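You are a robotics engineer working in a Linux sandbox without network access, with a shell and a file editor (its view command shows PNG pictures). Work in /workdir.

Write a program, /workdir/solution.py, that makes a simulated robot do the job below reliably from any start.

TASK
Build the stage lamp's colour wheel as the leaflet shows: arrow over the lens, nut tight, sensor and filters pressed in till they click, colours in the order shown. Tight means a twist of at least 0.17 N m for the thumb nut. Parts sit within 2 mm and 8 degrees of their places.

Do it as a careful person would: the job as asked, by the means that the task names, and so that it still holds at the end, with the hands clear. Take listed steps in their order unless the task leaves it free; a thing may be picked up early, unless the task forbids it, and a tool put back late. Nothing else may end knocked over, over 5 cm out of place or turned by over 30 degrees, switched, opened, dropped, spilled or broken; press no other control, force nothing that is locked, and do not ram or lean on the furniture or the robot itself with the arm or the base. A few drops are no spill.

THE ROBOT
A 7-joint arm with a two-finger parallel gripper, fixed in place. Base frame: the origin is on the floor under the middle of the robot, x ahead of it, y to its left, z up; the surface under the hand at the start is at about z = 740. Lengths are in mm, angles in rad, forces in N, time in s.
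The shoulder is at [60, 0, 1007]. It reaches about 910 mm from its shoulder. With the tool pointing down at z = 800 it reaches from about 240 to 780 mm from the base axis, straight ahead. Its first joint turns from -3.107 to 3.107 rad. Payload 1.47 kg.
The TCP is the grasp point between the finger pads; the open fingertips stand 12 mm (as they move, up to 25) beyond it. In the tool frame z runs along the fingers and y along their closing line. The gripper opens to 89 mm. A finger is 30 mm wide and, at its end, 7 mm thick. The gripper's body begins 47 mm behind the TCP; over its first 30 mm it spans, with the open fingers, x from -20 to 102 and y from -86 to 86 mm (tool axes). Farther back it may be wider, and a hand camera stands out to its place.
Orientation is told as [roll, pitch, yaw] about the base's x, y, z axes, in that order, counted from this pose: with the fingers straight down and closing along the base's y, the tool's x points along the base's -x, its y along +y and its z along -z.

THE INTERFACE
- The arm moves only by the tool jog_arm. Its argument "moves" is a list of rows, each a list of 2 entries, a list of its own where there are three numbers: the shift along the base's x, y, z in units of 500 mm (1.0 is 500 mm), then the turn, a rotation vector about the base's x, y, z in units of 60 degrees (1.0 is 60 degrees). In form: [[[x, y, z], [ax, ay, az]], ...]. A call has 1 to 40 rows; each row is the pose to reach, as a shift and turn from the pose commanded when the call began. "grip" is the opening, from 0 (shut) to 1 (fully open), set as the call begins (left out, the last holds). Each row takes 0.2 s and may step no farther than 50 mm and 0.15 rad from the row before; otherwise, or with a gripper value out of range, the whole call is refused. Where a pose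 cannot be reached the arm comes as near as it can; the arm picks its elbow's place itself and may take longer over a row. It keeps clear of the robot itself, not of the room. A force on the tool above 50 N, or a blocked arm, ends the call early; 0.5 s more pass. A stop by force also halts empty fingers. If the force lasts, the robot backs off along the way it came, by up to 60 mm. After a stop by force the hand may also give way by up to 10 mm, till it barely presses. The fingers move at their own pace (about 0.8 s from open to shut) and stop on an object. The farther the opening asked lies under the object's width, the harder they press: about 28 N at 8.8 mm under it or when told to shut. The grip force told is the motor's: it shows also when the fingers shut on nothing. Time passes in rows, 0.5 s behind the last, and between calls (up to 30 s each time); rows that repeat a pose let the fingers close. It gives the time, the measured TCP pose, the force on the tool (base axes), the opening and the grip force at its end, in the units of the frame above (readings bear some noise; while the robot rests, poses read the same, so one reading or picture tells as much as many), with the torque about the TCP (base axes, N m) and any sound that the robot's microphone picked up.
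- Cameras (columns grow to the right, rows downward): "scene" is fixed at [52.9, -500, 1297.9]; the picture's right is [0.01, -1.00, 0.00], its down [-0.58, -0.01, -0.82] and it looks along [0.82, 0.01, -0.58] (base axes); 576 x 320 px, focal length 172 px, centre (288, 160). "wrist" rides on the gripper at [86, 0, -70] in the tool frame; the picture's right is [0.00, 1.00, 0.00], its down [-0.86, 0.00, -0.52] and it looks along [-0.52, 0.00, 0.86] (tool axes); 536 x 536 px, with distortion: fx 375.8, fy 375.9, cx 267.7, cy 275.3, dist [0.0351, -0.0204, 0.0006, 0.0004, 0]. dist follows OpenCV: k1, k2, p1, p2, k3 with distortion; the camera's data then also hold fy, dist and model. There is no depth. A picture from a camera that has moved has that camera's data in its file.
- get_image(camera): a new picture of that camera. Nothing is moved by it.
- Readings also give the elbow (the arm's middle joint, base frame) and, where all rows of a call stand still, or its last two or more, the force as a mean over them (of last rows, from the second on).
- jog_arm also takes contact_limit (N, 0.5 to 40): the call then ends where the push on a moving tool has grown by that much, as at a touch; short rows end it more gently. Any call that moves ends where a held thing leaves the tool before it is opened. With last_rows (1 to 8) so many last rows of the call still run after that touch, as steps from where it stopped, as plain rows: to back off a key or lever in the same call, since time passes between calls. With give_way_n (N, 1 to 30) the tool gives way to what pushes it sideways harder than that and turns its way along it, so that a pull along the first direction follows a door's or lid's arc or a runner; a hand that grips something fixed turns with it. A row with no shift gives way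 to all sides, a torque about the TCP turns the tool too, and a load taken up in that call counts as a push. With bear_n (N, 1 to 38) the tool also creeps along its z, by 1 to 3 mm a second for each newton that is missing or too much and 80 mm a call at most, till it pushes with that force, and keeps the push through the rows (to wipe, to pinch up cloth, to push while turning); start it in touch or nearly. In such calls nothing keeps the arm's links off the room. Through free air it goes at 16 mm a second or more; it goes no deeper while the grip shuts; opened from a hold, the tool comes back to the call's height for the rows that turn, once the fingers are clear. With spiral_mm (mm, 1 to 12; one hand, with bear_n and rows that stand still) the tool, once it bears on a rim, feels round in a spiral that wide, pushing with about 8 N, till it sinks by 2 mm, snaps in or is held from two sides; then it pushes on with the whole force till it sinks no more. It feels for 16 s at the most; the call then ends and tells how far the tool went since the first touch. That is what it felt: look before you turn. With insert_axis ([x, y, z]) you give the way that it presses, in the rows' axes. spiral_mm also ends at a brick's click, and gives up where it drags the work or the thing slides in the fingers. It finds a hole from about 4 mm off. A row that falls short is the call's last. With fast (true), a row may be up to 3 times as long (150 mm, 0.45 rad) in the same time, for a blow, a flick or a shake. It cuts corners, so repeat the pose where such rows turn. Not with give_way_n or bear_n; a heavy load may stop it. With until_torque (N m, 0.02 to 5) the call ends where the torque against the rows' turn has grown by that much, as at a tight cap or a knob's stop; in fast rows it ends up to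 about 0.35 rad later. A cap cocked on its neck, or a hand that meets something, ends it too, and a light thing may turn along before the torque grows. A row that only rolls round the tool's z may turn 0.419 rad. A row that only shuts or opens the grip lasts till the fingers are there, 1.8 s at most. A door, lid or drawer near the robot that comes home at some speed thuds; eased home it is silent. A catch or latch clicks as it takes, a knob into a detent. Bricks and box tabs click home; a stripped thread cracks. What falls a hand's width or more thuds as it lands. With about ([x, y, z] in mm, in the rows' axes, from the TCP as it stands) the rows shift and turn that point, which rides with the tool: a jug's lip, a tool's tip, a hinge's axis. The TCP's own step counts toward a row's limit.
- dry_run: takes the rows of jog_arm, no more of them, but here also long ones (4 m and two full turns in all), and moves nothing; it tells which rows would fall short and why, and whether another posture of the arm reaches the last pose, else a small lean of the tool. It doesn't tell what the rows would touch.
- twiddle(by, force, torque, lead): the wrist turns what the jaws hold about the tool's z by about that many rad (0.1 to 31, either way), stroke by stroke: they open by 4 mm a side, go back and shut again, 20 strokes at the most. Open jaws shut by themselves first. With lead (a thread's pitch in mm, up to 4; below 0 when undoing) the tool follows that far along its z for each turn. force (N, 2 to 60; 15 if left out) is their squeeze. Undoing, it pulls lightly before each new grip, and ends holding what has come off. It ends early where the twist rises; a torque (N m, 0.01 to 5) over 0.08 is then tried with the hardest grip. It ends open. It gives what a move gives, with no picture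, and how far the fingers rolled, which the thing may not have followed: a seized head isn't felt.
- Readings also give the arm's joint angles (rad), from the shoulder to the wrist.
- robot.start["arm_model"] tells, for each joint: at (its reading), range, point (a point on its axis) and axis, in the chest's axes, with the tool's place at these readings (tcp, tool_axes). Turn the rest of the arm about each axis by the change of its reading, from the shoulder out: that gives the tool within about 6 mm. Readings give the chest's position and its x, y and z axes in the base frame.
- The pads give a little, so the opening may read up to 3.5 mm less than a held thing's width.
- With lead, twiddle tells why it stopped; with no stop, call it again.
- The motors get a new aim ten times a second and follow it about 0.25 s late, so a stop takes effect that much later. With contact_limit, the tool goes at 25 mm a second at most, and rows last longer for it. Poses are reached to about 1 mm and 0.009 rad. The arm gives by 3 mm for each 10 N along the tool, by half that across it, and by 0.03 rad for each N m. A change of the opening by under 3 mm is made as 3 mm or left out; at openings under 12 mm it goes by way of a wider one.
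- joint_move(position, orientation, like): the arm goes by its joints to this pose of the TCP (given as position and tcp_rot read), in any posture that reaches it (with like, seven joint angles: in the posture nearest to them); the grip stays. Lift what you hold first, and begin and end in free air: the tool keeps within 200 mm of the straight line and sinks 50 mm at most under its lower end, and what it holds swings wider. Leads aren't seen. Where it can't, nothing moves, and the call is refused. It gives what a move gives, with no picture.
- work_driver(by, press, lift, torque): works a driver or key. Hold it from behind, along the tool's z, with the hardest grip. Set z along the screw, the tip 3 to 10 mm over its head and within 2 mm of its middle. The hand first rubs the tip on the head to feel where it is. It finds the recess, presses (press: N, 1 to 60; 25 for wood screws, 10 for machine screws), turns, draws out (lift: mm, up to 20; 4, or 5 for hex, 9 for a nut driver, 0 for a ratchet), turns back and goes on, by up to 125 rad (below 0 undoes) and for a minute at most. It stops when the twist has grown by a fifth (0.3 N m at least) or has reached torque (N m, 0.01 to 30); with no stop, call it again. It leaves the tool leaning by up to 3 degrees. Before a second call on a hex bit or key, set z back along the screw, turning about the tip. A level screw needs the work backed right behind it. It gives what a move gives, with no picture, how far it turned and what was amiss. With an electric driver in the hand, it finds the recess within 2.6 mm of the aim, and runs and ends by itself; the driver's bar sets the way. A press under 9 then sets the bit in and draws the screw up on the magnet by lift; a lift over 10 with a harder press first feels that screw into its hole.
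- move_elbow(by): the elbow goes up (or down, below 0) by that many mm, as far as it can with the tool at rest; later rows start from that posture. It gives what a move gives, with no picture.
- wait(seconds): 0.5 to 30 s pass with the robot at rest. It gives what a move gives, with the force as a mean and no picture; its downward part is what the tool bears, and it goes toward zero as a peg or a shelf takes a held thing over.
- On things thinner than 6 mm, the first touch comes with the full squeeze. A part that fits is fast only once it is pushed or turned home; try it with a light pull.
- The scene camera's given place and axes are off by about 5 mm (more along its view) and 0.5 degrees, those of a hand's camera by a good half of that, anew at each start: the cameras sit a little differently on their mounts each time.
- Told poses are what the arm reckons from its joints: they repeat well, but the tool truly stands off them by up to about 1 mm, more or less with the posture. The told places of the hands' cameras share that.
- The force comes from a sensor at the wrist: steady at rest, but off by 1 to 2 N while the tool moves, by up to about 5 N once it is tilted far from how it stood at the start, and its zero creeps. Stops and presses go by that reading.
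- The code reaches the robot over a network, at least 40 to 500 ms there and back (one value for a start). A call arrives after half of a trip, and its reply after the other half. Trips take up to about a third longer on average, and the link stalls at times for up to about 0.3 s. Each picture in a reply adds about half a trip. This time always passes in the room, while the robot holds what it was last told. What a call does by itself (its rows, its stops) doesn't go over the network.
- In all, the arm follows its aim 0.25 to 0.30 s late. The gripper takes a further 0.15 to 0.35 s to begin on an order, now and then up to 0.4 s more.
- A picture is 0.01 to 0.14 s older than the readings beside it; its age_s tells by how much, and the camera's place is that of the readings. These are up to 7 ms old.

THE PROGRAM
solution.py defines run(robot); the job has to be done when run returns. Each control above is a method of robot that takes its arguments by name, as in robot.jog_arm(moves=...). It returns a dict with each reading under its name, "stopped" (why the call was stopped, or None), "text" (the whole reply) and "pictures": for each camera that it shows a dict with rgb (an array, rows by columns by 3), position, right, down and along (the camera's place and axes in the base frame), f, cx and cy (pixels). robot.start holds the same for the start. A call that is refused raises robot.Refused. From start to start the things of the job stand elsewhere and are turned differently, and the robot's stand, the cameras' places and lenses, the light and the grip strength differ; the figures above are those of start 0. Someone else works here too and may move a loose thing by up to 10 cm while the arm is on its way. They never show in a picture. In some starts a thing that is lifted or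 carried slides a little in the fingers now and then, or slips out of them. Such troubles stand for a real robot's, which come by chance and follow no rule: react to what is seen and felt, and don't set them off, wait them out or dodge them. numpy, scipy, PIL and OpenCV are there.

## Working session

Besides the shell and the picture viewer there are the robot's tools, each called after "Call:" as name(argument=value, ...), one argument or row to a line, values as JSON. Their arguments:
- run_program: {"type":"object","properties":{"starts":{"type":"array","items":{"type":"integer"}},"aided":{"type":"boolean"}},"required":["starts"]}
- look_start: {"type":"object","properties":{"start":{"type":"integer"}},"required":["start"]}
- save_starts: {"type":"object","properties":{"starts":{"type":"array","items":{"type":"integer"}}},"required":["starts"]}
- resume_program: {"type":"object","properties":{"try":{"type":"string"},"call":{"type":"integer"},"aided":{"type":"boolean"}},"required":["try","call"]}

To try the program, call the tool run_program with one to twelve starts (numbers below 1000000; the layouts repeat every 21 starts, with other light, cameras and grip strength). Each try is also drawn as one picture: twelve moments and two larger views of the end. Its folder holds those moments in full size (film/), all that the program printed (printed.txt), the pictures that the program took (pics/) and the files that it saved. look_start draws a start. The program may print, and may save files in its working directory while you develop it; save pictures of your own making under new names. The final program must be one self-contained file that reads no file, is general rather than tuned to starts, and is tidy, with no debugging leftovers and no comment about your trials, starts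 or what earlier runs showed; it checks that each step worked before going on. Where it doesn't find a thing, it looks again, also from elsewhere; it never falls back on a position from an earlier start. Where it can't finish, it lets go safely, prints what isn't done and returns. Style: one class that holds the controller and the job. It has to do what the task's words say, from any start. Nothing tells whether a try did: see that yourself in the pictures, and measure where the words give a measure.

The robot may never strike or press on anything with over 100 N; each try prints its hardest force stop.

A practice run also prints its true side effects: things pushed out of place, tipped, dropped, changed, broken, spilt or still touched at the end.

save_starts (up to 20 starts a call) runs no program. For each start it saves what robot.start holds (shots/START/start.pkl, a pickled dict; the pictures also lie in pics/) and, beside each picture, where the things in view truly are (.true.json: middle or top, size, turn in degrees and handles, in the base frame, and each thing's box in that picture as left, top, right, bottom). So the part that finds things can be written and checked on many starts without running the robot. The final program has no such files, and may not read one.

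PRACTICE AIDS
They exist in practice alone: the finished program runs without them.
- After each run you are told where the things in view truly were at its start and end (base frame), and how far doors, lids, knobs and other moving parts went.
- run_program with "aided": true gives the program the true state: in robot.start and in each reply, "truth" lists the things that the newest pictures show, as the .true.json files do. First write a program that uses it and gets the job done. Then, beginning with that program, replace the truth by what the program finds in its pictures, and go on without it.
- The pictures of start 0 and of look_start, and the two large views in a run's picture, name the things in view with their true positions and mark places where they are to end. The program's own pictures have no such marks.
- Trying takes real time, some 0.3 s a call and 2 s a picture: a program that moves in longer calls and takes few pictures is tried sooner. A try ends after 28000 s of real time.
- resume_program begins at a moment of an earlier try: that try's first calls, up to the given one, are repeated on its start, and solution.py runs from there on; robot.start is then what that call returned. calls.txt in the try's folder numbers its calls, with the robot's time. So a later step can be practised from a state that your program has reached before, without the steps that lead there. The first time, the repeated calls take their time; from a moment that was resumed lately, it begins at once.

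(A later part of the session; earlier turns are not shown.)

```bash
cd /workdir && ls && cat mk.sh && wc -l src/*.py && cat src/a_head.py
```

```text
dev
mk.sh
pics
runs
shots
solution.py
src
src_v1
start0
tmp
#!/bin/bash
# mk.sh            -> final program ; mk.sh exp.py -> with logging and the given run()
cd /workdir; if [ -n "$1" ]; then cat src/*.py; else cat src/*.py | grep -v "self.debug("; fi > solution.py
if [ -n "$1" ]; then cat dev/devtail.py "$1" >> solution.py; fi
python3 -m py_compile solution.py && rm -rf __pycache__
  267 src/a_head.py
  330 src/b_vision.py
  192 src/c_arm.py
  156 src/d_see.py
  143 src/e_hand.py
  268 src/f_job.py
    4 src/z_run.py
 1360 total
"""Builds the stage lamp's colour wheel in the leaflet's order.

Lens barrel, sensor, disc, collar, thumb nut, then the eight filters. All parts are found with
the wrist camera. A pose is (x, y, z of the underside, yaw). The plate's own frame has its origin
under the motor shaft, x towards the sensor socket and y towards the lens ring; the disc's frame
has its y along the arrow; a lying part's frame has its x towards the part's top end.
Units are mm, rad and N.
"""
from contextlib import suppress
from types import SimpleNamespace

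import cv2
import numpy as np
from scipy import fft
from scipy.spatial.transform import Rotation

PI = np.pi
UP = np.array([0.0, 0.0, 1.0])

# The leaflet: the colours clockwise from the arrow, seen from above, and the order of the steps.
WHEEL = ["red", "orange", "yellow", "green", "teal", "blue", "purple", "pink"]
STEPS = ["barrel", "sensor", "disc", "collar", "nut",
         "green", "yellow", "orange", "red", "pink", "purple", "blue", "teal"]
HUES = dict(red=0, orange=24, yellow=49, green=131, teal=185, blue=224, purple=263, pink=328)
TIGHT, TIGHT_ENOUGH = 0.25, 0.2

# The kit's measures. Round parts, and their narrower feet, have a radius, a bore radius and a height.
PLATE_TOP, RING_TOP, SOCKET_TOP, MOTOR_TOP, FLANGE_TOP, SHAFT_TOP = 9.0, 17.7, 20.4, 46.4, 55.2, 92.0
LENS_Y, SOCKET_X = 52.0, 92.0
DISC_RADIUS, DISC_TOP, HUB_TOP, HOLE_CIRCLE, HOLE_RADIUS = 71.0, 4.0, 18.0, 52.0, 13.2
SENSOR_LENGTH = 54.0
ROUND = dict(barrel=(17.0, 12.85, 30.0), collar=(14.0, 5.5, 9.0), nut=(11.9, 3.2, 15.0),
             filter=(14.5, 10.9, 14.0))
FEET = dict(barrel=(15.7, 12.85, 1.3), collar=(13.6, 5.5, 0.4), nut=(7.0, 3.2, 4.5), filter=(11.8, 10.0, 4.0))
LEAFLET_HALF, LEAFLET_HEIGHT, LEAFLET_LEAN = 210.0, 270.0, 0.5

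# The hand, and the wrist camera in the tool's frame.
TOOL_DOWN = np.diag([-1.0, 1.0, -1.0])
OPEN = 88.8
CAMERA_PLACE = np.array([86.2, 0.0, -69.4])
CAMERA_AXES = np.array([[0.0, -0.8559, -0.5172], [1.0, 0.0, 0.0], [0.0, -0.5172, 0.8559]])
LEANS, TIPPING_LEAN = (0.0, 0.3, 0.5, 0.7, 0.85, 1.0), 0.96

# Stations to look from: azimuth and radius about the shoulder, height over the table, lean.
SURVEY = [(azimuth, 520, 335, 0.6) for azimuth in (-0.55, -0.07, 0.41, 0.89)]
WIDE_SURVEY = ([(azimuth, 620, 300, 0.8) for azimuth in (-0.75, -0.3, 0.17, 0.65, 1.1)]
               + [(azimuth, 400, 300, 0.45) for azimuth in (1.1, 0.5, -0.1, -0.7)])
MAP_CENTRE, MAP_SIZE, MAP_STEP = (550.0, 100.0), 360, 4.0


class Mishap(Exception):
    """A step did not go as planned."""


class Outdated(Exception):
    """A part rests otherwise than was thought when its grip was chosen."""


# ---------------------------------------------------------------- geometry

def turn(vector):
    return cv2.Rodrigues(np.asarray(vector, float))[0]


def turn_of(matrix):
    return Rotation.from_matrix(matrix).as_rotvec()


def wrap(angle):
    return (angle + PI) % (2 * PI) - PI


def heading(angle):
    return np.array([np.cos(angle), np.sin(angle), 0.0])


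def apart(a, b):
    """The level distance between two places."""
    return np.hypot(a[0] - b[0], a[1] - b[1])


def level_frame(pose):
    return pose[:3], turn(UP * pose[3])


def carry(points, pose):
    """Points of a part's own frame in the base frame."""
    return np.asarray(points, float) @ turn(UP * pose[3]).T + pose[:3]


# ---------------------------------------------------------------- the parts' shapes
# An outline has one row per edge point: place, outward normal, and +1 / -1 where the outside
# is known to be lighter / darker than the inside (0: either).

def circle(radius, z, x=0.0, y=0.0, sign=0, step=2.0):
    a = np.linspace(0, 2 * PI, max(12, int(2 * PI * radius / step)), endpoint=False)
    c, s, one = np.cos(a), np.sin(a), np.ones(len(a))
    return np.c_[x + radius * c, y + radius * s, z * one, c, s, 0 * one, sign * one]


def polygon(corners, z, sign=0, step=2.0, inset=2.0):
    rows = []
    for a, b in zip(np.array(corners, float), np.roll(corners, -1, axis=0)):
        length = np.linalg.norm(b - a)
        along = (b - a) / length
        for d in np.linspace(inset, length - inset, max(2, int(length / step))):
            rows.append([*(a + d * along), z, along[1], -along[0], 0, sign])
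    return np.array(rows)


def box(x0, x1, y0, y1, z, **options):
    return polygon([(x1, y0), (x1, y1), (x0, y1), (x0, y0)], z, **options)


def cylinder(radius, bottom, top):
    return np.vstack([circle(radius, z, step=4)[:, :3] for z in (bottom, top)])


def block(half_x, half_y, *levels):
    return np.vstack([box(-half_x, half_x, -half_y, half_y, z, step=8, inset=0)[:, :3] for z in levels])


HOLES = {name: HOLE_CIRCLE * heading(PI / 2 - (k + 1) * 2 * PI / 9) for k, name in enumerate(WHEEL)}
MOTOR_BODY = block(22, 22, PLATE_TOP, MOTOR_TOP)
PLATE_MARKS = np.vstack([circle(21.5, RING_TOP, 0, LENS_Y, -1), circle(17.4, RING_TOP, 0, LENS_Y, 1),
                         box(SOCKET_X - 10.5, SOCKET_X + 10.5, -13.5, 13.5, SOCKET_TOP, sign=-1),
                         box(-20.8, 20.8, -20.8, 20.8, MOTOR_TOP, sign=-1, inset=3)])
DISC_FACE = np.vstack([circle(DISC_RADIUS - 0.2, DISC_TOP, step=3), circle(8.85, DISC_TOP, 0, HOLE_CIRCLE, step=3),
                       polygon([(0, 39), (-6.9, 27), (6.9, 27)], DISC_TOP + 0.8, sign=1, step=1)])
ALL_ROUND, ACROSS, ENDWISE = np.radians(np.arange(0, 360, 10)), (0, PI), (-PI / 2, PI / 2)
ON_END = np.array([[0.0, 0, 1], [0, -1, 0], [1, 0, 0]])


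def make_shape(kind, lie, hull, holds, outline=None, sides=None, posts=None, tipping=None, floor=1.5):
    """A kind of part in one of the ways in which it can rest.

    hull: points that enclose it. holds: (fingertips' place, width, tool yaws) for each way to grip it.
    outline: its upper edges, or None if it is known by its silhouette. sides: its lower edges.
    posts: (x, y, radius, top) of cylinders that the hand keeps clear of. floor: the fingertips' least height.
    tipping: the grip's x and width by which it is tipped up, and the origin, axes and lie that it then has.
    """
    top = hull[:, 2].max()
    return SimpleNamespace(kind=kind, lie=lie, hull=hull, holds=holds, outline=outline, sides=sides, top=top,
                           posts=posts or [(0, 0, np.hypot(hull[:, 0], hull[:, 1]).max(), top)],
                           tipping=tipping, floor=floor, round=kind in ROUND and lie != "lying")


def round_shapes(kind, grip_height):
    (radius, bore, height), (foot, foot_bore, foot_height) = ROUND[kind], FEET[kind]
    hull = np.vstack([cylinder(foot, 0, foot_height), cylinder(radius, foot_height, height)])
    underside = np.array([-height / 2, 0, radius])
    return [
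        make_shape(kind, "upright", hull, [((0, 0, grip_height), 2 * radius, ALL_ROUND)],
                   np.vstack([circle(radius - 0.45, height, step=1.5), circle(bore, height, step=1)]),
                   circle(radius - 0.3, foot_height, step=1)),
        make_shape(kind, "inverted", hull * [1, 1, -1] + UP * height, [((0, 0, 3), 2 * radius, ALL_ROUND)],
                   np.vstack([circle(foot, height, step=1.5), circle(foot_bore, height, step=1),
                              circle(radius - 0.1, height - foot_height, step=2)]),
                   tipping=(2, 2 * radius, np.array([-radius, 0, height / 2]), turn([0, PI / 2, 0]), "lying")),
        make_shape(kind, "lying", hull @ ON_END.T + underside,
                   [((0, 0, radius - 9), 2 * radius, ACROSS), ((0, 0, radius - 9), height, ENDWISE)],
                   tipping=(min(18.7 - height / 2, 8.5), 2 * radius, underside, ON_END, "upright"))]


def sensor_shapes():
    """Its green end is the thinner one, and lies 2 degrees low."""
    half, slope = SENSOR_LENGTH / 2, turn([0, np.radians(2), 0])
    posts = [(x, 0, 13, 20) for x in (-18, 0, 18)]
    return [
        make_shape("sensor", "upright", np.vstack([block(7, 10, 0, 20), block(6, 9, SENSOR_LENGTH)]),
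                   [((0, 0, 32), 18.0, ACROSS), ((0, 0, 32), 12.0, ENDWISE)],
                   box(-5.7, 5.7, -8.7, 8.7, SENSOR_LENGTH - 0.2, step=0.7),
                   np.vstack([box(-5.9, 5.9, -8.9, 8.9, 20.3, step=0.7), box(-6.8, 6.8, -9.8, 9.8, 0.3, step=1)])),
        make_shape("sensor", "lying", block(half, 10, 0, 14),
                   [((11, 0, 2), 18.0, ACROSS), ((0, 0, 2), SENSOR_LENGTH, ENDWISE)],
                   np.vstack([box(-26.7, -7, -9.8, 9.8, 14.0), box(-6.8, 26.7, -8.8, 8.8, 12.6)]), posts=posts,
                   tipping=(10, 18.0, np.array([-half, 0, 7.8]), slope @ ON_END, "upright")),
        make_shape("sensor", "on edge", block(half, 7, 0, 20),
                   [((11, 0, 4), 12.0, ACROSS), ((0, 0, 4), SENSOR_LENGTH, ENDWISE)],
                   np.vstack([box(-26.7, -7, -6.8, 6.8, 20.0), box(-6.8, 26.7, -5.8, 5.8, 18.6)]), posts=posts,
                   tipping=(10, 12.0, np.array([-half, 0, 10.8]), slope @ ON_END @ turn(UP * PI / 2), "upright"))]


SHAPES = {(shape.kind, shape.lie): shape for shape in [
    *round_shapes("barrel", 19.0), *round_shapes("collar", 2.0), *round_shapes("nut", 6.0),
    *round_shapes("filter", 6.0), *sensor_shapes(),
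    make_shape("disc", "upright",
               np.vstack([circle(r, z, step=10)[:, :3] for r, z in ((DISC_RADIUS, 0), (50, 0), (30, 0), (16, HUB_TOP))]),
               [((0, 0, DISC_TOP + 2.5), 32.0, ALL_ROUND)],
               np.vstack([DISC_FACE, circle(4.4, HUB_TOP, sign=1, step=1), circle(2.75, HUB_TOP, 0, -10.5, sign=1, step=1),
                          *[circle(HOLE_RADIUS, DISC_TOP, x, y, sign=1, step=3) for x, y, _ in HOLES.values()]]),
               posts=[(0, 0, DISC_RADIUS, DISC_TOP), (0, 0, 16, HUB_TOP)], floor=DISC_TOP + 1.5),
    make_shape("plate", "upright", MOTOR_BODY, [],
               np.vstack([PLATE_MARKS, box(-85, 112, -60, 80, PLATE_TOP, sign=1, step=5)]),
               posts=[(0, 0, 6, SHAFT_TOP), (0, 0, 29, FLANGE_TOP), (0, LENS_Y, 22, RING_TOP),
                      (SOCKET_X, 0, 17, SOCKET_TOP)])]}
PLATE, DISC, FILTER = (SHAPES[kind, "upright"] for kind in ("plate", "disc", "filter"))
LAID_OUT = [DISC, SHAPES["sensor", "lying"], *(SHAPES[kind, "upright"] for kind in ROUND)]


def kind_of(name):
    return "filter" if name in WHEEL else name


def lookalikes(shape):
    """The shape, and those that can be mistaken for it from afar."""
    lies = next((pair for pair in (("upright", "inverted"), ("lying", "on edge")) if shape.lie in pair))
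    return [shape] if shape.kind == "collar" else [SHAPES[shape.kind, lie] for lie in lies if (shape.kind, lie) in SHAPES]


def plate_distance(points, plate):
    """How far points lie outside the plate's slab; below zero within it."""
    local = (np.asarray(points)[..., :3] - plate[:3]) @ turn(UP * plate[3])
    return np.max([np.abs(local[..., 0] - 13.5) - 98.5, np.abs(local[..., 1] - 10) - 70,
                   local[..., 2] - PLATE_TOP], axis=0)


# ---------------------------------------------------------------- the hand and its grips

def tool(yaw, lean=0.0):
    """Tool axes with the camera towards yaw + pi; a lean swings the fingertips to that side."""
    return turn(UP * yaw) @ turn([0, lean, 0]) @ TOOL_DOWN


def tip_length(gap):
    """How far the fingertips stand beyond the TCP at this opening."""
    return np.sqrt(49.0 ** 2 - (gap / 2 - 11) ** 2) - 23.9


def grip_setting(gap):
    return float(np.clip((gap + 0.4) / OPEN, 0, 1))


def hand_points(gap):
    """Points on the fingers, the gripper's body, the camera and the wrist, in the tool frame."""
    tip, half = tip_length(gap), gap / 2
    fingers = [(half, tip), (half + 7.5, tip), (half + 11, tip - 12), (half + 12, tip - 27),
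               (half + 14, tip - 42), (half + 30, tip - 55), (half + 42, tip - 62)]
    points = [(x, side * y, z) for x in (-15, -7.5, 0, 7.5, 15) for side in (-1, 1) for y, z in fingers]
    points += [(x, y, z) for w, z in ((20, -47), (30, -90)) for x in (-w, 0, w) for y in range(-56, 57, 14)]
    points += [(x, y, z) for x, z in ((72, -47), (88, -54), (103, -63), (115, -90), (55, -90))
               for y in (-24, -12, 0, 12, 24)]
    points += [(50 * np.cos(a), 50 * np.sin(a), z) for a in np.arange(12) * PI / 6 for z in range(-290, -120, 40)]
    return np.array(points, float)


def make_grip(point, width, yaw, lean=0.0):
    """A grip in a part's frame: where the fingertips go, what they span, and how the tool stands."""
    return SimpleNamespace(point=np.array(point, float), width=width, yaw=yaw, lean=lean, opening=width + 16)


def grips_on(shape, leans=(0.0,)):
    return [make_grip((x, y, max(z - 2.5, shape.floor) if lean else z), width, yaw, lean)
            for lean in leans for (x, y, z), width, yaws in shape.holds for yaw in yaws]


def grip_pose(pose, grip):
    """The tool's place and axes for a grip on a part at this pose."""
    axes = tool(pose[3] + grip.yaw, grip.lean)
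    behind = min(15.0, 2.5 / max(np.tan(grip.lean), 0.01))
    corner = carry(grip.point, pose) + heading(pose[3] + grip.yaw) * behind
    return corner - axes @ [-15, 0, tip_length(grip.width)], axes


def hover(place, axes):
    """From where the camera sees what the fingers are to take at a place."""
    return place + UP * 25 - axes[:, 2] * 45
```

```bash
cd /workdir && cat src/b_vision.py
```

```text
# ---------------------------------------------------------------- pictures

def make_view(picture, mount, gap):
    """A wrist picture with its camera's place, corrected by the mount's error."""
    u, _, v = np.linalg.svd(np.array([picture[k] for k in ("right", "down", "along")], float).T)
    view = SimpleNamespace(
        rgb=picture["rgb"], told_place=np.array(picture["position"], float), told_axes=u @ v,
        focal=np.array([picture["f"], picture.get("fy", picture["f"])]), gap=gap,
        middle=np.array([picture["cx"], picture["cy"]]),
        lens=np.array(picture.get("dist", np.zeros(5)), float))
    view.smooth = cv2.GaussianBlur(view.rgb.astype(np.float32), (0, 0), 0.7)
    set_mount(view, mount)
    mask_fingers(view)
    view.table = table_colour(view)
    return view


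def set_mount(view, mount):
    """The mount's error is a shift (mm) and a turn (mrad) in the camera's axes."""
    view.place = view.told_place + view.told_axes @ mount[:3]
    view.axes = view.told_axes @ turn(mount[3:] / 1000)


def tool_frame(view):
    """The tool's place and axes when the picture was taken."""
    axes = view.told_axes @ CAMERA_AXES.T
    return view.told_place - axes @ CAMERA_PLACE, axes


def project(view, points):
    c = (np.asarray(points, float) - view.place) @ view.axes
    depth = np.maximum(c[..., 2], 1e-3)
    x, y, k = c[..., 0] / depth, c[..., 1] / depth, view.lens
    r = np.minimum(x * x + y * y, 2.0)
    gain = 1 + r * (k[0] + r * (k[1] + r * k[4]))
    return view.middle + view.focal * np.stack(
        [x * gain + 2 * k[2] * x * y + k[3] * (r + 2 * x * x),
         y * gain + 2 * k[3] * x * y + k[2] * (r + 2 * y * y)], axis=-1)


def silhouette(view, points):
    mask = np.zeros(view.rgb.shape[:2], np.uint8)
    pixels = np.clip(project(view, points), -4000, 4000).astype(np.int32)
    return cv2.fillConvexPoly(mask, cv2.convexHull(pixels), 1)


def mask_fingers(view, margin=1.0):
    """Notes which pixels show the scene rather than the fingers."""
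    place, axes = tool_frame(view)
    view.clear = np.ones(view.rgb.shape[:2], np.uint8)
    section = [(-margin, margin), (7.5 + margin, margin), (11 + margin, -12), (14 + margin, -42),
               (45, -52), (-margin, -65)]
    for side in (-1, 1):
        corners = [[x, side * (view.gap / 2 + y), tip_length(view.gap) + z]
                   for x in (-15 - margin, 15 + margin) for y, z in section]
        view.clear &= 1 - silhouette(view, np.array(corners) @ axes.T + place)
    view.clear[:3], view.clear[-3:], view.clear[:, :3], view.clear[:, -3:] = 0, 0, 0, 0


def sample(view, points, image=None):
    """What the picture shows at these points of the room."""
    pixels = project(view, points).astype(np.float32)
    flat = pixels.reshape(-1, pixels.shape[-2], 2)
    image = view.smooth if image is None else image
    values = cv2.remap(image, flat[..., 0], flat[..., 1], cv2.INTER_LINEAR)
    return values.reshape(pixels.shape[:-1] + image.shape[2:])


def grid(centre, z, size, step):
    """A level square of size by size points; rows run along y and columns along x."""
    ticks = (np.arange(size) - size // 2) * step
    x, y = np.meshgrid(centre[0] + ticks, centre[1] + ticks)
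    return np.dstack([x, y, np.full_like(x, z)])


def edge_field(view, points):
    """Edge directions on a grid, as complex numbers of doubled angle and length up to one."""
    image = np.sqrt(sample(view, points) + 10)
    gx, gy = (cv2.Sobel(image, cv2.CV_32F, *order) / 8 for order in ((1, 0), (0, 1)))
    field = ((gx + 1j * gy) ** 2).mean(axis=2)
    clear = cv2.erode(sample(view, points, view.clear), np.ones((3, 3), np.uint8))
    return field / (np.abs(field) + 0.12 ** 2) * clear


def edges_of(view, shape, origin, axes):
    """The outline that a shape shows in a view: its upper and its near lower edges, or its silhouette."""
    camera = (view.place - origin) @ axes
    if shape.sides is not None:
        near = shape.sides[:, 3:5] @ camera[:2] > 0.55 * np.linalg.norm(camera[:2])
        return np.vstack([shape.outline, shape.sides[near]])
    if shape.outline is not None:
        return shape.outline
    level = shape.top / 2
    flat = camera[:2] + (shape.hull[:, :2] - camera[:2]) * (camera[2] - level) / (camera[2] - shape.hull[:, 2:])
    corners = cv2.convexHull(flat.astype(np.float32))[:, 0] @ [1, 1j]
    corners = np.r_[corners, corners[0]]
    run = np.r_[0, np.cumsum(np.abs(np.diff(corners)))]
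    points = np.interp(np.linspace(0, run[-1], 80, endpoint=False), run, corners)
    normals = np.exp(1j * np.angle(np.roll(points, -1) - np.roll(points, 1))) * -1j
    return np.c_[points.real, points.imag, np.full(80, level), normals.real, normals.imag, np.zeros((80, 2))]


def match_outline(view, outline_at, base, centre, span, step, yaws=(0.0,), count=1):
    """The best poses in a square for an outline, given for each yaw, at height base; each with a score up to one."""
    size, spectra = fft.next_fast_len(int(span / step)), {}
    best, best_yaw = np.full((size, size), -1.0), np.zeros((size, size))
    for yaw in yaws:
        outline, spin, total = outline_at(yaw), np.exp(1j * yaw), 0
        cells = (outline[:, 0] + 1j * outline[:, 1]) * spin / step
        rows, columns = np.rint(cells.imag).astype(int), np.rint(cells.real).astype(int)
        normals = ((outline[:, 3] + 1j * outline[:, 4]) * spin) ** 2
        levels = np.round(outline[:, 2] / 6)
        for level in set(levels):
            own, stamp = levels == level, np.zeros((size, size), np.complex64)
            if level not in spectra:
                spectra[level] = fft.fft2(edge_field(view, grid(centre, base + outline[own, 2].mean(), size, step)))
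            np.add.at(stamp, (rows[own], columns[own]), normals[own])
            total = total + spectra[level] * np.conj(fft.fft2(stamp))
        score = fft.ifft2(total).real / len(outline)
        best_yaw[score > best] = yaw
        best = np.maximum(best, score)
    found = []
    for _ in range(count):
        row, column = np.unravel_index(best.argmax(), best.shape)
        x, y = np.asarray(centre[:2]) + (np.array([column, row]) - size // 2) * step
        found.append((best[row, column], np.array([x, y, base, best_yaw[row, column]])))
        cv2.circle(best, (int(column), int(row)), int(12 / step), -1.0, -1)
    return found


def find_edges(view, points, normals, tangents, signs, reach):
    """For each edge point: the nearest strong edge in the picture, its normal, and if it was seen."""
    pixels = project(view, points)
    along = project(view, points + 0.1 * tangents) - pixels
    across = along[:, ::-1] * [1, -1] / (np.linalg.norm(along, axis=1, keepdims=True) + 1e-9)
    across *= np.sign(((project(view, points + 0.1 * normals) - pixels) * across).sum(1))[:, None]
    offsets = np.arange(-reach - 1, reach + 1.01, 0.5)
    line = (pixels[:, None] + offsets[:, None] * across[:, None]).astype(np.float32)
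    profile = cv2.remap(view.smooth, line[..., 0], line[..., 1], cv2.INTER_CUBIC)
    clear = cv2.remap(view.clear, line[..., 0], line[..., 1], cv2.INTER_NEAREST)
    slope, offsets = profile[:, 2:] - profile[:, :-2], offsets[1:-1]
    strength = np.where(signs[:, None] == 0, np.sqrt((slope ** 2).mean(2)), slope.mean(2) * signs[:, None])
    inner = strength[:, 1:-1]
    peaks = (inner >= strength[:, 2:]) & (inner > strength[:, :-2]) & (clear[:, 2:-2] > 0)
    merit = np.where(peaks, inner * np.exp(-0.5 * (offsets[1:-1] / reach) ** 2), 0)
    row, k = np.arange(len(points)), merit.argmax(1) + 1
    a, b, c = strength[row, k - 1], strength[row, k], strength[row, k + 1]
    shift = offsets[k] + 0.25 * (a - c) / np.minimum(a - 2 * b + c, -1e-6)
    visible = clear[:, clear.shape[1] // 2] > 0
    return pixels + shift[:, None] * across, across, visible & (merit.max(1) > 2.5), visible


def solve(misfit, start, prior, spread, scale):
    """Robust least squares; the unknowns are drawn to a prior with the given spreads."""
    values = np.array(start, float)
    for _ in range(3):
        errors = misfit(values)
        weights = 1 / np.sqrt(1 + (errors / scale) ** 2)
        slopes = np.array([(misfit(values + d) - errors) * 1e4 for d in np.eye(len(values)) * 1e-4]).T
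        values -= np.linalg.lstsq(np.vstack([slopes * weights[:, None], np.diag(1 / spread)]),
                                  np.r_[errors * weights, (values - prior) / spread], rcond=None)[0]
    return values


def fit_outline(view, outline, frame, start, spread, reaches=(6, 4, 2.5, 2), solids=()):
    """Fits the unknowns of frame(unknowns) -> (origin, axes) so that the outline lies on the edges.

    Solids are point sets in the part's frame that hide what lies behind and below them.
    Gives the unknowns, the share of visible edge points that agree, and the edges that were used.
    """
    values = prior = np.array(start, float)
    for reach in reaches:
        origin, axes = frame(values)
        points, normals = outline[:, :3] @ axes.T + origin, outline[:, 3:6] @ axes.T
        tangents = np.cross(UP, outline[:, 3:6]) @ axes.T
        edges, across, seen, visible = find_edges(view, points, normals, tangents, outline[:, 6], reach)
        for solid in solids:
            behind = sample(view, points, silhouette(view, solid[:, :3] @ axes.T + origin)) > 0
            visible &= ~(behind & (outline[:, 2] < solid[:, 2].max() - 1))
        seen &= visible
        used = SimpleNamespace(points=outline[seen, :3], edges=edges[seen], across=across[seen])
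        if seen.sum() < 12:
            return values, 0.0, used
        values = solve(lambda v: edge_misfit(view, used, *frame(v)), values, prior, np.array(spread), reach / 4)
    agree = (np.abs(edge_misfit(view, used, *frame(values))) < 1.2).sum()
    return values, agree / max(visible.sum(), 0.35 * len(outline)), used


def edge_misfit(view, used, origin, axes):
    return ((project(view, used.points @ axes.T + origin) - used.edges) * used.across).sum(1)


def fit_pose(view, shape, pose):
    """The level pose near this one at which a shape fits the picture, and the share of edges that agree."""
    outline = shape.outline if shape.round else edges_of(view, shape, *level_frame(pose))
    return fit_outline(view, outline, level_frame, pose, [5, 5, 1e-3, 1e-3 if shape.round else 0.2])[:2]


def fit_propped_disc(view, pose):
    """The same for a disc that lies aslant on other things; its height is that of its higher side near the hub."""
    def frame(v):
        return v[:3], turn([v[4], v[5], 0]) @ turn(UP * v[3])

    values, share, _ = fit_outline(view, DISC.outline, frame, np.r_[pose, 0, 0], [8, 8, 8, 0.2, 0.1, 0.1],
                                   (14, 10, 8, 6, 4, 2.5, 2))
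    return values[:4] + [0, 0, 30 * np.hypot(*values[4:]), 0], share


# ---------------------------------------------------------------- telling the parts apart

def table_colour(view):
    """The commonest near-grey of middle brightness."""
    pixels = view.smooth[::4, ::4][view.clear[::4, ::4] > 0]
    grey = pixels[(np.ptp(pixels, axis=1) < 0.3 * pixels.max(1)) & (pixels.min(1) > 35) & (pixels.min(1) < 185)]
    return np.median(grey if len(grey) else pixels, axis=0)


def tint(view, colours):
    """Hue (degrees), saturation and brightness of colours, relative to the table's."""
    hsv = cv2.cvtColor(np.asarray(colours / view.table, np.float32).reshape(-1, 1, 3), cv2.COLOR_RGB2HSV)
    return np.moveaxis(hsv.reshape(np.shape(colours)), -1, 0)


def tint_at(view, points):
    """The middle tint of those points that are in view."""
    colours = sample(view, points)[sample(view, points, view.clear) > 0]
    return tint(view, np.median(colours, axis=0) if len(colours) else view.table)


def body_tint(view, shape, pose):
    """The hue within a shape's silhouette, the share of it that is coloured, and its brighter side's brightness."""
    inside = cv2.erode(silhouette(view, carry(shape.hull, pose)), np.ones((3, 3))) & view.clear
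    colours = view.smooth[inside > 0]
    if len(colours) < 20:
        return 0.0, 0.0, 1.0
    hue, saturation, brightness = tint(view, colours)
    coloured, peak = saturation > 0.2, colours.max(1)
    # Burnt-out and very dark pixels have a false hue.
    true = coloured & (peak > 50) & (peak < 240)
    spokes = np.exp(1j * np.radians(hue[true if true.sum() > 5 else slice(None)]))
    middle = np.angle(spokes.mean()) + np.median(np.angle(spokes / spokes.mean()))
    return np.degrees(middle) % 360, coloured.mean(), np.percentile(brightness, 75)


def identify(view, shape, pose):
    """The part's name if the colours at this pose suit its shape, else None."""
    if shape.kind == "sensor":
        spots = [(0, 0)] * 2 if shape.lie == "upright" else [(-17, 0), (6, 0)]
        plug, board = (tint_at(view, carry(grid(spot, shape.top - 1, 5, 2.0), pose)) for spot in spots)
        suits = 115 < board[0] < 170 and board[1] > 0.15 and (shape.lie == "upright" or plug[2] < 0.8 * board[2])
        return "sensor" if suits else None
    if shape.kind not in ROUND:
        return shape.kind
    hue, coloured, brightness = body_tint(view, shape, pose)
    if shape.round:
        radius, bore, height = ROUND[shape.kind]
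        rim, hole = (tint_at(view, circle(r, height, step=1)[:, :3] + pose[:3]) for r in ((radius + bore) / 2, 0.4 * bore))
        suits = dict(filter=rim[1] > 0.14 and rim[2] > 0.9, barrel=rim[1] < 0.2 and rim[2] > 1.1,
                     collar=rim[1] < 0.45 and rim[2] < 1.45 and hole[2] < 0.4 * rim[2],
                     nut=20 < hue < 60 and rim[1] > 0.18 and hole[2] < 0.5 * rim[2])
    else:
        suits = dict(filter=coloured > 0.7, barrel=coloured < 0.3 and brightness > 1.2,
                     collar=brightness < 1.1 and 170 < hue < 270, nut=20 < hue < 60 and coloured > 0.6)
    if not suits[shape.kind]:
        return None
    return min(HUES, key=lambda n: abs((hue - HUES[n] + 180) % 360 - 180)) if shape.kind == "filter" else shape.kind


def detect(view, shape, base, centre, span):
    """Parts of one shape that rest at height base within a square: (score, name, pose) each."""
    step, degrees, least, count = {"plate": (2.5, 3, 0.42, 1), "disc": (2.0, 4, 0.42, 1), "sensor": (1.5, 6, 0.55, 8)}.get(
        shape.kind, (1.0, 360, 0.66, 14) if shape.round else (1.5, 6, 0.55, 2))
    yaws = np.radians(np.arange(0, 360, degrees))
    found = []
    if shape.outline is None or (shape.kind, shape.lie) == ("sensor", "upright"):
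        # What shows of these changes across the picture, so it is searched tile by tile.
        tiles = grid(centre, base, int(span // 80) | 1, 80).reshape(-1, 3)
        for tile in tiles[sample(view, tiles, cv2.dilate(view.clear, np.ones((41, 41)))) > 0]:
            found += match_outline(view, lambda yaw: edges_of(view, shape, tile, turn(UP * yaw)),
                                   base, tile, 140, step, yaws, 2)
    else:
        found = match_outline(view, lambda yaw: shape.outline, base, centre, span, step, yaws, count)
    hits = []
    for score, pose in found:
        for turned in [pose] + [pose + [0, 0, 0, PI]] * (shape.kind == "sensor" and shape.lie != "upright"):
            name = score > least and identify(view, shape, turned)
            if name:
                hits.append((score, name, turned))
    return hits


def find_arrow(view, pose):
    """The disc's pose with that yaw, of the nine that fit its holes, at which the arrow's place is dark."""
    poses = [pose + [0, 0, 0, k * 2 * PI / 9] for k in range(9)]
    spots = [carry(grid((0, 31.5), DISC_TOP, 3, 1.5), turned) for turned in poses]
    light = np.array([sample(view, s).mean() if sample(view, s, view.clear).all() else np.nan for s in spots])
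    if np.isnan(light).all() or np.nanmin(light) > 0.65 * np.nanmedian(light):
        return pose
    return poses[np.nanargmin(light)]


def map_table(views, z):
    """Where the table is bare, and the leaflet's lower edge as (middle, normal, half length)."""
    points = grid(MAP_CENTRE, z, MAP_SIZE, MAP_STEP)
    bare, border = np.zeros((2, MAP_SIZE, MAP_SIZE), bool)
    for view in views:
        _, saturation, brightness = tint(view, sample(view, points))
        plain = (saturation < 0.17) & (sample(view, points, view.clear) > 0)
        white = cv2.morphologyEx((plain & (brightness > 1.45)).astype(np.uint8), cv2.MORPH_CLOSE, np.ones((2, 2)))
        white = cv2.morphologyEx(white, cv2.MORPH_OPEN, np.ones((5, 5))) > 0
        grey = (plain & (brightness > 0.5) & (brightness < 1.55) & ~white).astype(np.uint8)
        grey = cv2.morphologyEx(grey, cv2.MORPH_OPEN, np.ones((3, 3))) > 0
        bare |= grey
        border |= white & ~np.roll(white, 1, axis=1) & np.roll(grey, 5, axis=1) & np.roll(grey, 9, axis=1)
    spots, best = points[border][:, :2], (0, None, None)
    for angle in np.radians(np.arange(-50, 50, 1.0)):
        counts, bins = np.histogram(spots @ heading(angle)[:2], np.arange(300, 1300, 3.0))
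        counts = np.convolve(counts, [1, 1, 1], "same")
        best = max(best, (counts.max(), angle, bins[counts.argmax()] + 1.5), key=lambda b: b[0])
    count, angle, depth = best
    if count < 36:
        return bare, None
    normal, side = heading(angle)[:2], heading(angle + PI / 2)[:2]
    along = spots[np.abs(spots @ normal - depth) < 6] @ side
    middles = np.arange(along.min() - LEAFLET_HALF, along.max() + LEAFLET_HALF, 2.0)
    votes = (np.abs(along - middles[:, None]) < LEAFLET_HALF + 3).sum(1)
    middles = middles[votes >= votes.max() - 2]
    return bare, (normal * (depth - 4) + side * middles.mean(), normal, LEAFLET_HALF + np.ptp(middles) / 2)
```

```bash
cd /workdir && cat src/c_arm.py src/d_see.py
```

```text
# ---------------------------------------------------------------- the controller and the job

class ColourWheelBuilder:
    """Drives the arm, keeps track of the parts and builds the wheel."""

    def __init__(self, robot):
        self.robot = robot
        self.model = robot.start["arm_model"]
        self.chest = np.array(robot.start["chest position"], float)
        self.shoulder = self.chest + self.model["point"][0]
        self.mount = np.zeros(6)
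        self.table = 740.0
        self.bare = self.leaflet = None
        self.poses, self.shapes = {}, {}
        self.fitted = []
        self.held, self.clicked = None, False
        self.note(robot.start)
        self.aim = (self.place, self.axes)

    # ------------------------------------------------------------ the arm's model

    def azimuth(self, place):
        return np.arctan2(place[1] - self.shoulder[1], place[0] - self.shoulder[0])

    def split(self, place, axes):
        """The tool's yaw, unwound as the last joint's range needs it, and its swing from upright."""
        swing = np.cross(-UP, axes[:, 2])
        size = np.linalg.norm(swing)
        swing *= np.arctan2(size, -axes[2, 2]) / max(size, 1e-12)
        level = turn(-swing) @ axes @ TOOL_DOWN
        azimuth = self.azimuth(place)
        return azimuth + (np.arctan2(level[1, 0], level[0, 0]) - azimuth) % (2 * PI), swing

    def twist(self, place, axes):
        """How far the last joint has to stand from the middle of its range."""
        return abs(self.split(place, axes)[0] - self.azimuth(place) - PI)

    def forward(self, joints):
        """The tool's place and axes at these joint angles, with each joint's point and axis."""
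        model, axes, origin, points, lines = self.model, np.eye(3), self.chest, [], []
        for point, line, change in zip(np.array(model["point"]), np.array(model["axis"]), joints - model["at"]):
            points.append(origin + axes @ point)
            lines.append(axes @ line)
            axes = axes @ turn(line * change)
            origin = points[-1] - axes @ point
        return origin + axes @ model["tcp"], axes @ np.array(model["tool_axes"]).T, np.array(points), np.array(lines)

    def posture(self, place, axes):
        """Elbow-up joint angles for a pose, or None unless they are well inside the arm's ranges."""
        yaw, swing = self.split(place, axes)
        azimuth, free = self.azimuth(place), [0, 1, 3, 4, 5, 6]
        outward = swing @ heading(azimuth - PI / 2)
        joints = np.array([azimuth, 0.5, 0, 1.7, 0, 0.9 - 1.3 * outward, PI + azimuth - yaw])
        for _ in range(40):
            at, at_axes, points, lines = self.forward(joints)
            error = np.r_[(place - at) / 300, cv2.Rodrigues(axes @ at_axes.T)[0].ravel()]
            if np.abs(error).max() < 2e-3:
                inside = 0.66 < joints[3] < 2.95 and abs(joints[4]) < 1.3 and abs(joints[6]) < 2.62
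                return joints if inside and abs(joints[1]) < 1.9 and joints[5] > -1.5 else None
            slopes = np.vstack([np.cross(lines, at - points).T / 300, lines.T])[:, free]
            change = np.linalg.solve(slopes.T @ slopes + 1e-3 * np.eye(6), slopes.T @ error)
            joints[free] += change * min(1.0, 0.4 / np.abs(change).max())
        return None

    def reaches(self, place, axes):
        """Whether the arm can take a pose, and look at it first."""
        return all(self.posture(at, axes) is not None for at in (place, hover(place, axes)))

    def clearance(self, points, without=None):
        """The least distance of these points from the known things on the table."""
        gaps = [plate_distance(points, self.poses["plate"]).min()] if "plate" in self.poses else []
        for name, pose in self.poses.items():
            if name != without and not (self.held and name == self.held.name):
                for x, y, radius, top in self.shapes[name].posts:
                    offsets = points - carry([x, y, top], pose)
                    gaps.append(np.maximum(np.hypot(offsets[:, 0], offsets[:, 1]) - radius, offsets[:, 2]).min())
        if self.leaflet:
            middle, normal, half = self.leaflet
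            offset, height = points[:, :2] - middle, points[:, 2] - self.table
            gaps.append(np.max([height * np.sin(LEAFLET_LEAN) - offset @ normal * np.cos(LEAFLET_LEAN),
                                np.abs(offset @ [-normal[1], normal[0]]) - half,
                                height - LEAFLET_HEIGHT], axis=0).min() - 5)
        return min(gaps, default=100.0)

    def hand_clearance(self, place, axes, gap, without=None):
        return self.clearance(hand_points(gap) @ axes.T + place, without)

    # ------------------------------------------------------------ moving

    def note(self, reply):
        """Takes in the readings of a reply, and notices if the held part is gone."""
        self.reply, self.stopped = reply, reply.get("stopped") or ""
        self.place = np.array(reply["position"], float)
        self.axes = Rotation.from_euler("xyz", reply["tcp_rot"]).as_matrix() @ TOOL_DOWN
        self.force = np.array(reply["contact_force"], float)
        self.gap = reply["finger_gap"]
        self.clicked = self.clicked or "snap" in str(reply.get("heard"))
        if self.held and (self.gap < self.held.gap - 4 or "left the tool" in self.stopped):
            name, back = self.held.name, self.aim[0] - self.place
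            self.held, self.aim = None, (self.place, self.axes)
            self.poses[name] = np.r_[(self.place + back * 80 / max(np.linalg.norm(back), 80))[:2], self.table, 0.0]
            raise Mishap(f"the {name} slipped out of the fingers")

    def between(self, end, step):
        """Poses on the straight way from the aim to an end, the end included."""
        start = self.aim
        (yaw, swing), (end_yaw, end_swing) = self.split(*start), self.split(*end)
        angle = abs(end_yaw - yaw) + np.linalg.norm(end_swing - swing)
        count = int(np.ceil(max(np.linalg.norm(end[0] - start[0]) / step, angle / 0.135, 1)))
        return [(start[0] + (end[0] - start[0]) * t,
                 turn(swing + (end_swing - swing) * t) @ tool(yaw + (end_yaw - yaw) * t))
                for t in np.arange(1, count + 1) / count]

    def follow(self, poses, **options):
        """Goes through poses, one row each; tells whether it got to the last."""
        for first in range(0, len(poses), 20):
            part, (origin, origin_axes) = poses[first:first + 20], self.aim
            rows = [[((p - origin) / 500).tolist(), (turn_of(a @ origin_axes.T) * 3 / PI).tolist()] for p, a in part]
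            self.note(self.robot.jog_arm(moves=rows, **options))
            place, axes = part[-1]
            if self.stopped:
                way = place - origin
                place = origin + way * np.clip((self.place - origin) @ way / max(way @ way, 1e-9), 0, 1)
            off, twist = self.place - place, turn_of(self.axes @ axes.T)
            self.aim = (place + off * (np.abs(off) > 1.0), self.axes if np.abs(twist).max() > 0.012 else axes)
            if self.stopped or np.abs(off).max() > 12 or np.abs(twist).max() > 0.08:
                return False
        return True

    def move(self, place, axes=None, step=45.0, **options):
        """Goes straight to a pose; tells whether it got there."""
        return self.follow(self.between((place, self.aim[1] if axes is None else axes), step), **options)

    def move_to_height(self, z, **options):
        return self.move(np.r_[self.aim[0][:2], z], **options)

    def rise(self, height, **options):
        return self.move(self.aim[0] + UP * height, **options)

    def settle(self, place):
        """Corrects the aim until what the tool carries is where it would be with the TCP at this place."""
        for _ in range(2):
            tip = self.held.origin if self.held else np.array([0, 0, tip_length(self.gap)])
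            off = place + self.aim[1] @ tip - self.place - self.axes @ tip
            if np.abs(off[:2]).max() < 0.65:
                break
            self.move(self.aim[0] + off * (np.abs(off) > 0.6))
            self.aim = (place, self.aim[1])

    def set_gap(self, gap):
        self.note(self.robot.jog_arm(moves=[[[0, 0, 0], [0, 0, 0]]], grip=grip_setting(gap)))

    def nudge(self, shift, count, **options):
        """Shifts the aim in even rows, for moves in contact, where the tool stands off its aim."""
        rows = [[(np.array(shift) * k / count / 500).tolist(), [0, 0, 0]] for k in range(1, count + 1)]
        self.note(self.robot.jog_arm(moves=rows, **options))
        self.aim = (self.place, self.axes)

    def swing_to(self, place, axes):
        """Goes to a pose high over the table by the joints, into the elbow-up posture; tells whether it could."""
        joints, angles = self.posture(place, axes), Rotation.from_matrix(axes @ TOOL_DOWN).as_euler("xyz")
        if joints is None:
            return False
        try:
            self.note(self.robot.joint_move(position=place.tolist(), orientation=angles.tolist(), like=joints.tolist()))
        except self.robot.Refused:
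            return False
        self.aim = (self.place, self.axes)
        return True

    def travel(self, place, axes, gap=None):
        """Goes to a pose over the things on the table. A held part is carried low, where a fall does no harm."""
        body = hand_points(max(self.gap, gap or 0))
        if self.held:
            body = np.vstack([body, self.held.hull @ self.held.axes.T + self.held.origin])
        way, heights = [self.aim, *self.between((place, axes), 27 if self.held else 36)], []
        for k, (at, at_axes) in enumerate(way):
            points = body @ at_axes.T + np.r_[at[:2], 0]
            z = self.table + (18 if self.held else 40) - points[:, 2].min()
            z = max(z, min(way[0][0][2], place[2]) if self.held and 0 < k < len(way) - 1 else at[2])
            while self.clearance(points + UP * z) < 13 and z < self.table + 330:
                z += 6
            heights.append(z)
        rows_apart = np.abs(np.arange(len(way)) - np.arange(len(way))[:, None])
        heights = (np.array(heights) - 30 * np.maximum(rows_apart - 1, 0)).max(1)
        arrived = heights[0] < self.aim[0][2] + 1 or self.move_to_height(heights[0])
        options = {} if gap is None else dict(grip=grip_setting(gap))
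        arrived = arrived and self.follow([(np.r_[p[:2], z], a) for (p, a), z in zip(way[1:], heights[1:])], **options)
        if not (arrived and (heights[-1] < place[2] + 1 or self.move(place, axes))):
            raise Mishap("the hand did not get where it was sent")

    # ------------------------------------------------------------ finding things

    def look(self):
        return make_view(self.robot.get_image(camera="wrist")["pictures"]["wrist"], self.mount, self.gap)

    def survey(self, stations):
        """Views from these stations, beginning at the nearer end."""
        views = []
        for azimuth, radius, height, lean in stations[::-1] if self.azimuth(self.place) > 0.2 else stations:
            place = np.r_[self.shoulder[:2], self.table + height] + radius * heading(azimuth)
            axes = tool(azimuth + PI, lean)
            if views or min(self.place[2], place[2]) < self.table + 290 or not self.swing_to(place, axes):
                self.travel(place, axes, gap=OPEN)
            views.append(self.look())
        return views

    def station_over(self, spot):
        """From where the camera looks straight down on a spot."""
        return self.azimuth(spot), np.clip(apart(spot, self.shoulder) - 35, 400, 660), 215, 0.6

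    def sightings(self, views, shapes, base):
        """All that these views show of these shapes at a height: (score, name, pose, shape), the best first."""
        found = []
        for view in views:
            distance = (base - view.place[2]) / view.axes[2, 2]
            centre = view.place + view.axes[:, 2] * distance
            for shape in shapes:
                found += [(score, name, find_arrow(view, pose) if shape is DISC else pose, shape)
                          for score, name, pose in detect(view, shape, base, centre, 1.75 * distance)]
        return sorted(found, key=lambda f: -f[0])

    def take_in(self, views, shapes=LAID_OUT):
        """Notes the parts that these views show on the table; a place can hold one part only."""
        taken = {name: self.poses[name] for name in self.poses if name == "plate" and PLATE not in shapes}
        for _, name, pose, shape in self.sightings(views, shapes, self.table):
            if name not in taken and name not in self.fitted and all(
                    apart(pose, other) > {"plate": 55, "disc": 60}.get(n, 22) for n, other in taken.items()):
                taken[name] = self.poses[name] = pose
                self.shapes[name] = shape
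        return taken

    def calibrate(self, higher):
        """Finds how the camera sits on its mount from views of the plate taken from all round."""
        centre = carry([20, 10, 0], self.poses["plate"])
        views, poses = [], []
        for yaw, ahead, aside, height in ((2.2, 15, 35, 150), (0.75, 30, -40, 200), (-0.75, 0, -35, 135),
                                          (-2.2, 25, 40, 185)):
            axes = tool(self.azimuth(centre) + PI + yaw)
            self.travel(centre + UP * (height + higher) - axes @ [ahead, aside, 0], axes, gap=OPEN)
            view = self.look()
            hits = detect(view, PLATE, self.table, centre, 480)
            if not hits:
                return False
            pose, _, view.used = fit_outline(view, PLATE_MARKS, level_frame, hits[0][2], [20, 20, 8, 0.3],
                                             (8, 6, 4, 3), [MOTOR_BODY])
            views.append(view)
            poses.append(pose)

        def misfit(values):
            for view in views:
                set_mount(view, values[4:])
            return np.concatenate([edge_misfit(view, view.used, *level_frame(values)) for view in views])

        values = prior = np.r_[np.mean(poses, axis=0)[:2], self.table, poses[0][3], np.zeros(6)]
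        spread = np.array([20, 20, 0.01, 0.3, 1, 1, 2, 1.5, 1.5, 1.5])
        for scale in (3.0, 1.0, 0.5):
            values = solve(misfit, values, prior, spread, scale)
            misfit(values)
            shares = []
            for view in views:
                _, share, view.used = fit_outline(view, PLATE_MARKS, level_frame, values[:4], np.full(4, 1e-6),
                                                  (2 + scale,), [MOTOR_BODY])
                shares.append(share)
        values = solve(misfit, values, prior, spread, 0.5)
        self.debug("calibrate", values, shares)
        if min(shares) < 0.55:
            return False
        self.poses["plate"], self.mount = values[:4], values[4:]
        return True

    def free_spots(self, radius, near):
        """Places within easy reach with bare table all round, the nearest to a place first."""
        points = grid(MAP_CENTRE, self.table, MAP_SIZE, MAP_STEP)
        room = cv2.distanceTransform(self.bare.astype(np.uint8), cv2.DIST_L2, 5) * MAP_STEP
        spots = [p for p in points[::5, ::5][room[::5, ::5] > radius]
                 if 400 < apart(p, self.shoulder) < 620 and -0.8 < self.azimuth(p) < 1.1]
        footprint = np.vstack([circle(r, 0, step=8)[:, :3] for r in np.linspace(0, radius, 5)])
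        for spot in sorted(spots, key=lambda p: apart(p, near)):
            if self.clearance(footprint + spot) > 0:
                yield spot

    def feel_table(self):
        """Touches a bare place to learn the table's height."""
        spot = next(self.free_spots(45, self.poses["plate"]), None)
        if spot is None:
            return
        self.travel(spot + UP * 45, tool(self.azimuth(spot) + PI), gap=30)
        if not self.move(spot + UP * 10, step=2, contact_limit=2):
            height = self.place[2] - tip_length(self.gap)
            if abs(height - self.table) < 12:
                self.table = height
                for pose in self.poses.values():
                    pose[2] = height
        self.rise(25)

    def prepare(self, attempt):
        """Surveys the table, feels its height and checks the camera against the plate."""
        views = self.survey(SURVEY) + (self.survey(WIDE_SURVEY) if attempt else [])
        if "plate" not in self.take_in(views, [PLATE, *LAID_OUT]):
            raise Mishap("the motor plate is not in sight")
        self.bare, self.leaflet = map_table(views, self.table)
        self.feel_table()
        if not self.calibrate(12 * attempt):
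            raise Mishap("the views of the motor plate do not agree")
        for view in views:
            set_mount(view, self.mount)
            mask_fingers(view)
        self.take_in(views)
        self.bare, self.leaflet = map_table(views, self.table)

    def support(self, spot):
        """The height on which a part at this spot would rest."""
        if "disc" in self.fitted and apart(spot, self.poses["plate"]) < DISC_RADIUS:
            return self.table + FLANGE_TOP + DISC_TOP
        return self.table + PLATE_TOP * (plate_distance(np.r_[spot[:2], 0], self.poses["plate"]) < 0)

    def traces_of(self, name, views):
        """Where these views may show a part, tumbled or not, on the table, the plate, the wheel or its seat."""
        shapes = [shape for shape in SHAPES.values() if shape.kind == kind_of(name)]
        seat, found = self.seat(name), []
        for base in {self.table, self.table + PLATE_TOP, self.support(self.poses["plate"])}:
            for score, seen, pose, shape in self.sightings(views, shapes, base):
                if seen == name and (shape is DISC or base in (self.table, self.support(pose))
                                     and self.clearance(carry(shape.hull * 0.7 + UP * 3, pose), without=name) > 0):
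                    found.append((score, pose, shape))
        for view in views:
            for score, seen, pose in detect(view, shapes[0], seat[2], seat, 200):
                if seen == name and apart(pose, seat) < 6 and not (name == "disc" and score < 0.55):
                    found.append((score + 0.1, find_arrow(view, pose) if name == "disc" else pose, shapes[0]))
        self.debug("traces", name, [(round(s, 2), p.round(1), sh.lie) for s, p, sh in sorted(found, key=lambda f: -f[0])[:4]])
        return found

    def search(self, name, thoroughness):
        """Looks for a part: over the place where it was last, then over more and more of the table."""
        last, found = self.poses.get(name, self.poses["plate"]), []
        for count, stations in enumerate([[self.station_over(last)], SURVEY, WIDE_SURVEY]):
            views = self.survey(stations)
            self.take_in(views)
            self.poses.pop(name, None)
            found += self.traces_of(name, views)
            if found and count >= thoroughness:
                break
        if not found:
            raise Mishap(f"the {name} is nowhere in sight")
        _, self.poses[name], self.shapes[name] = max(found, key=lambda f: f[0])
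```

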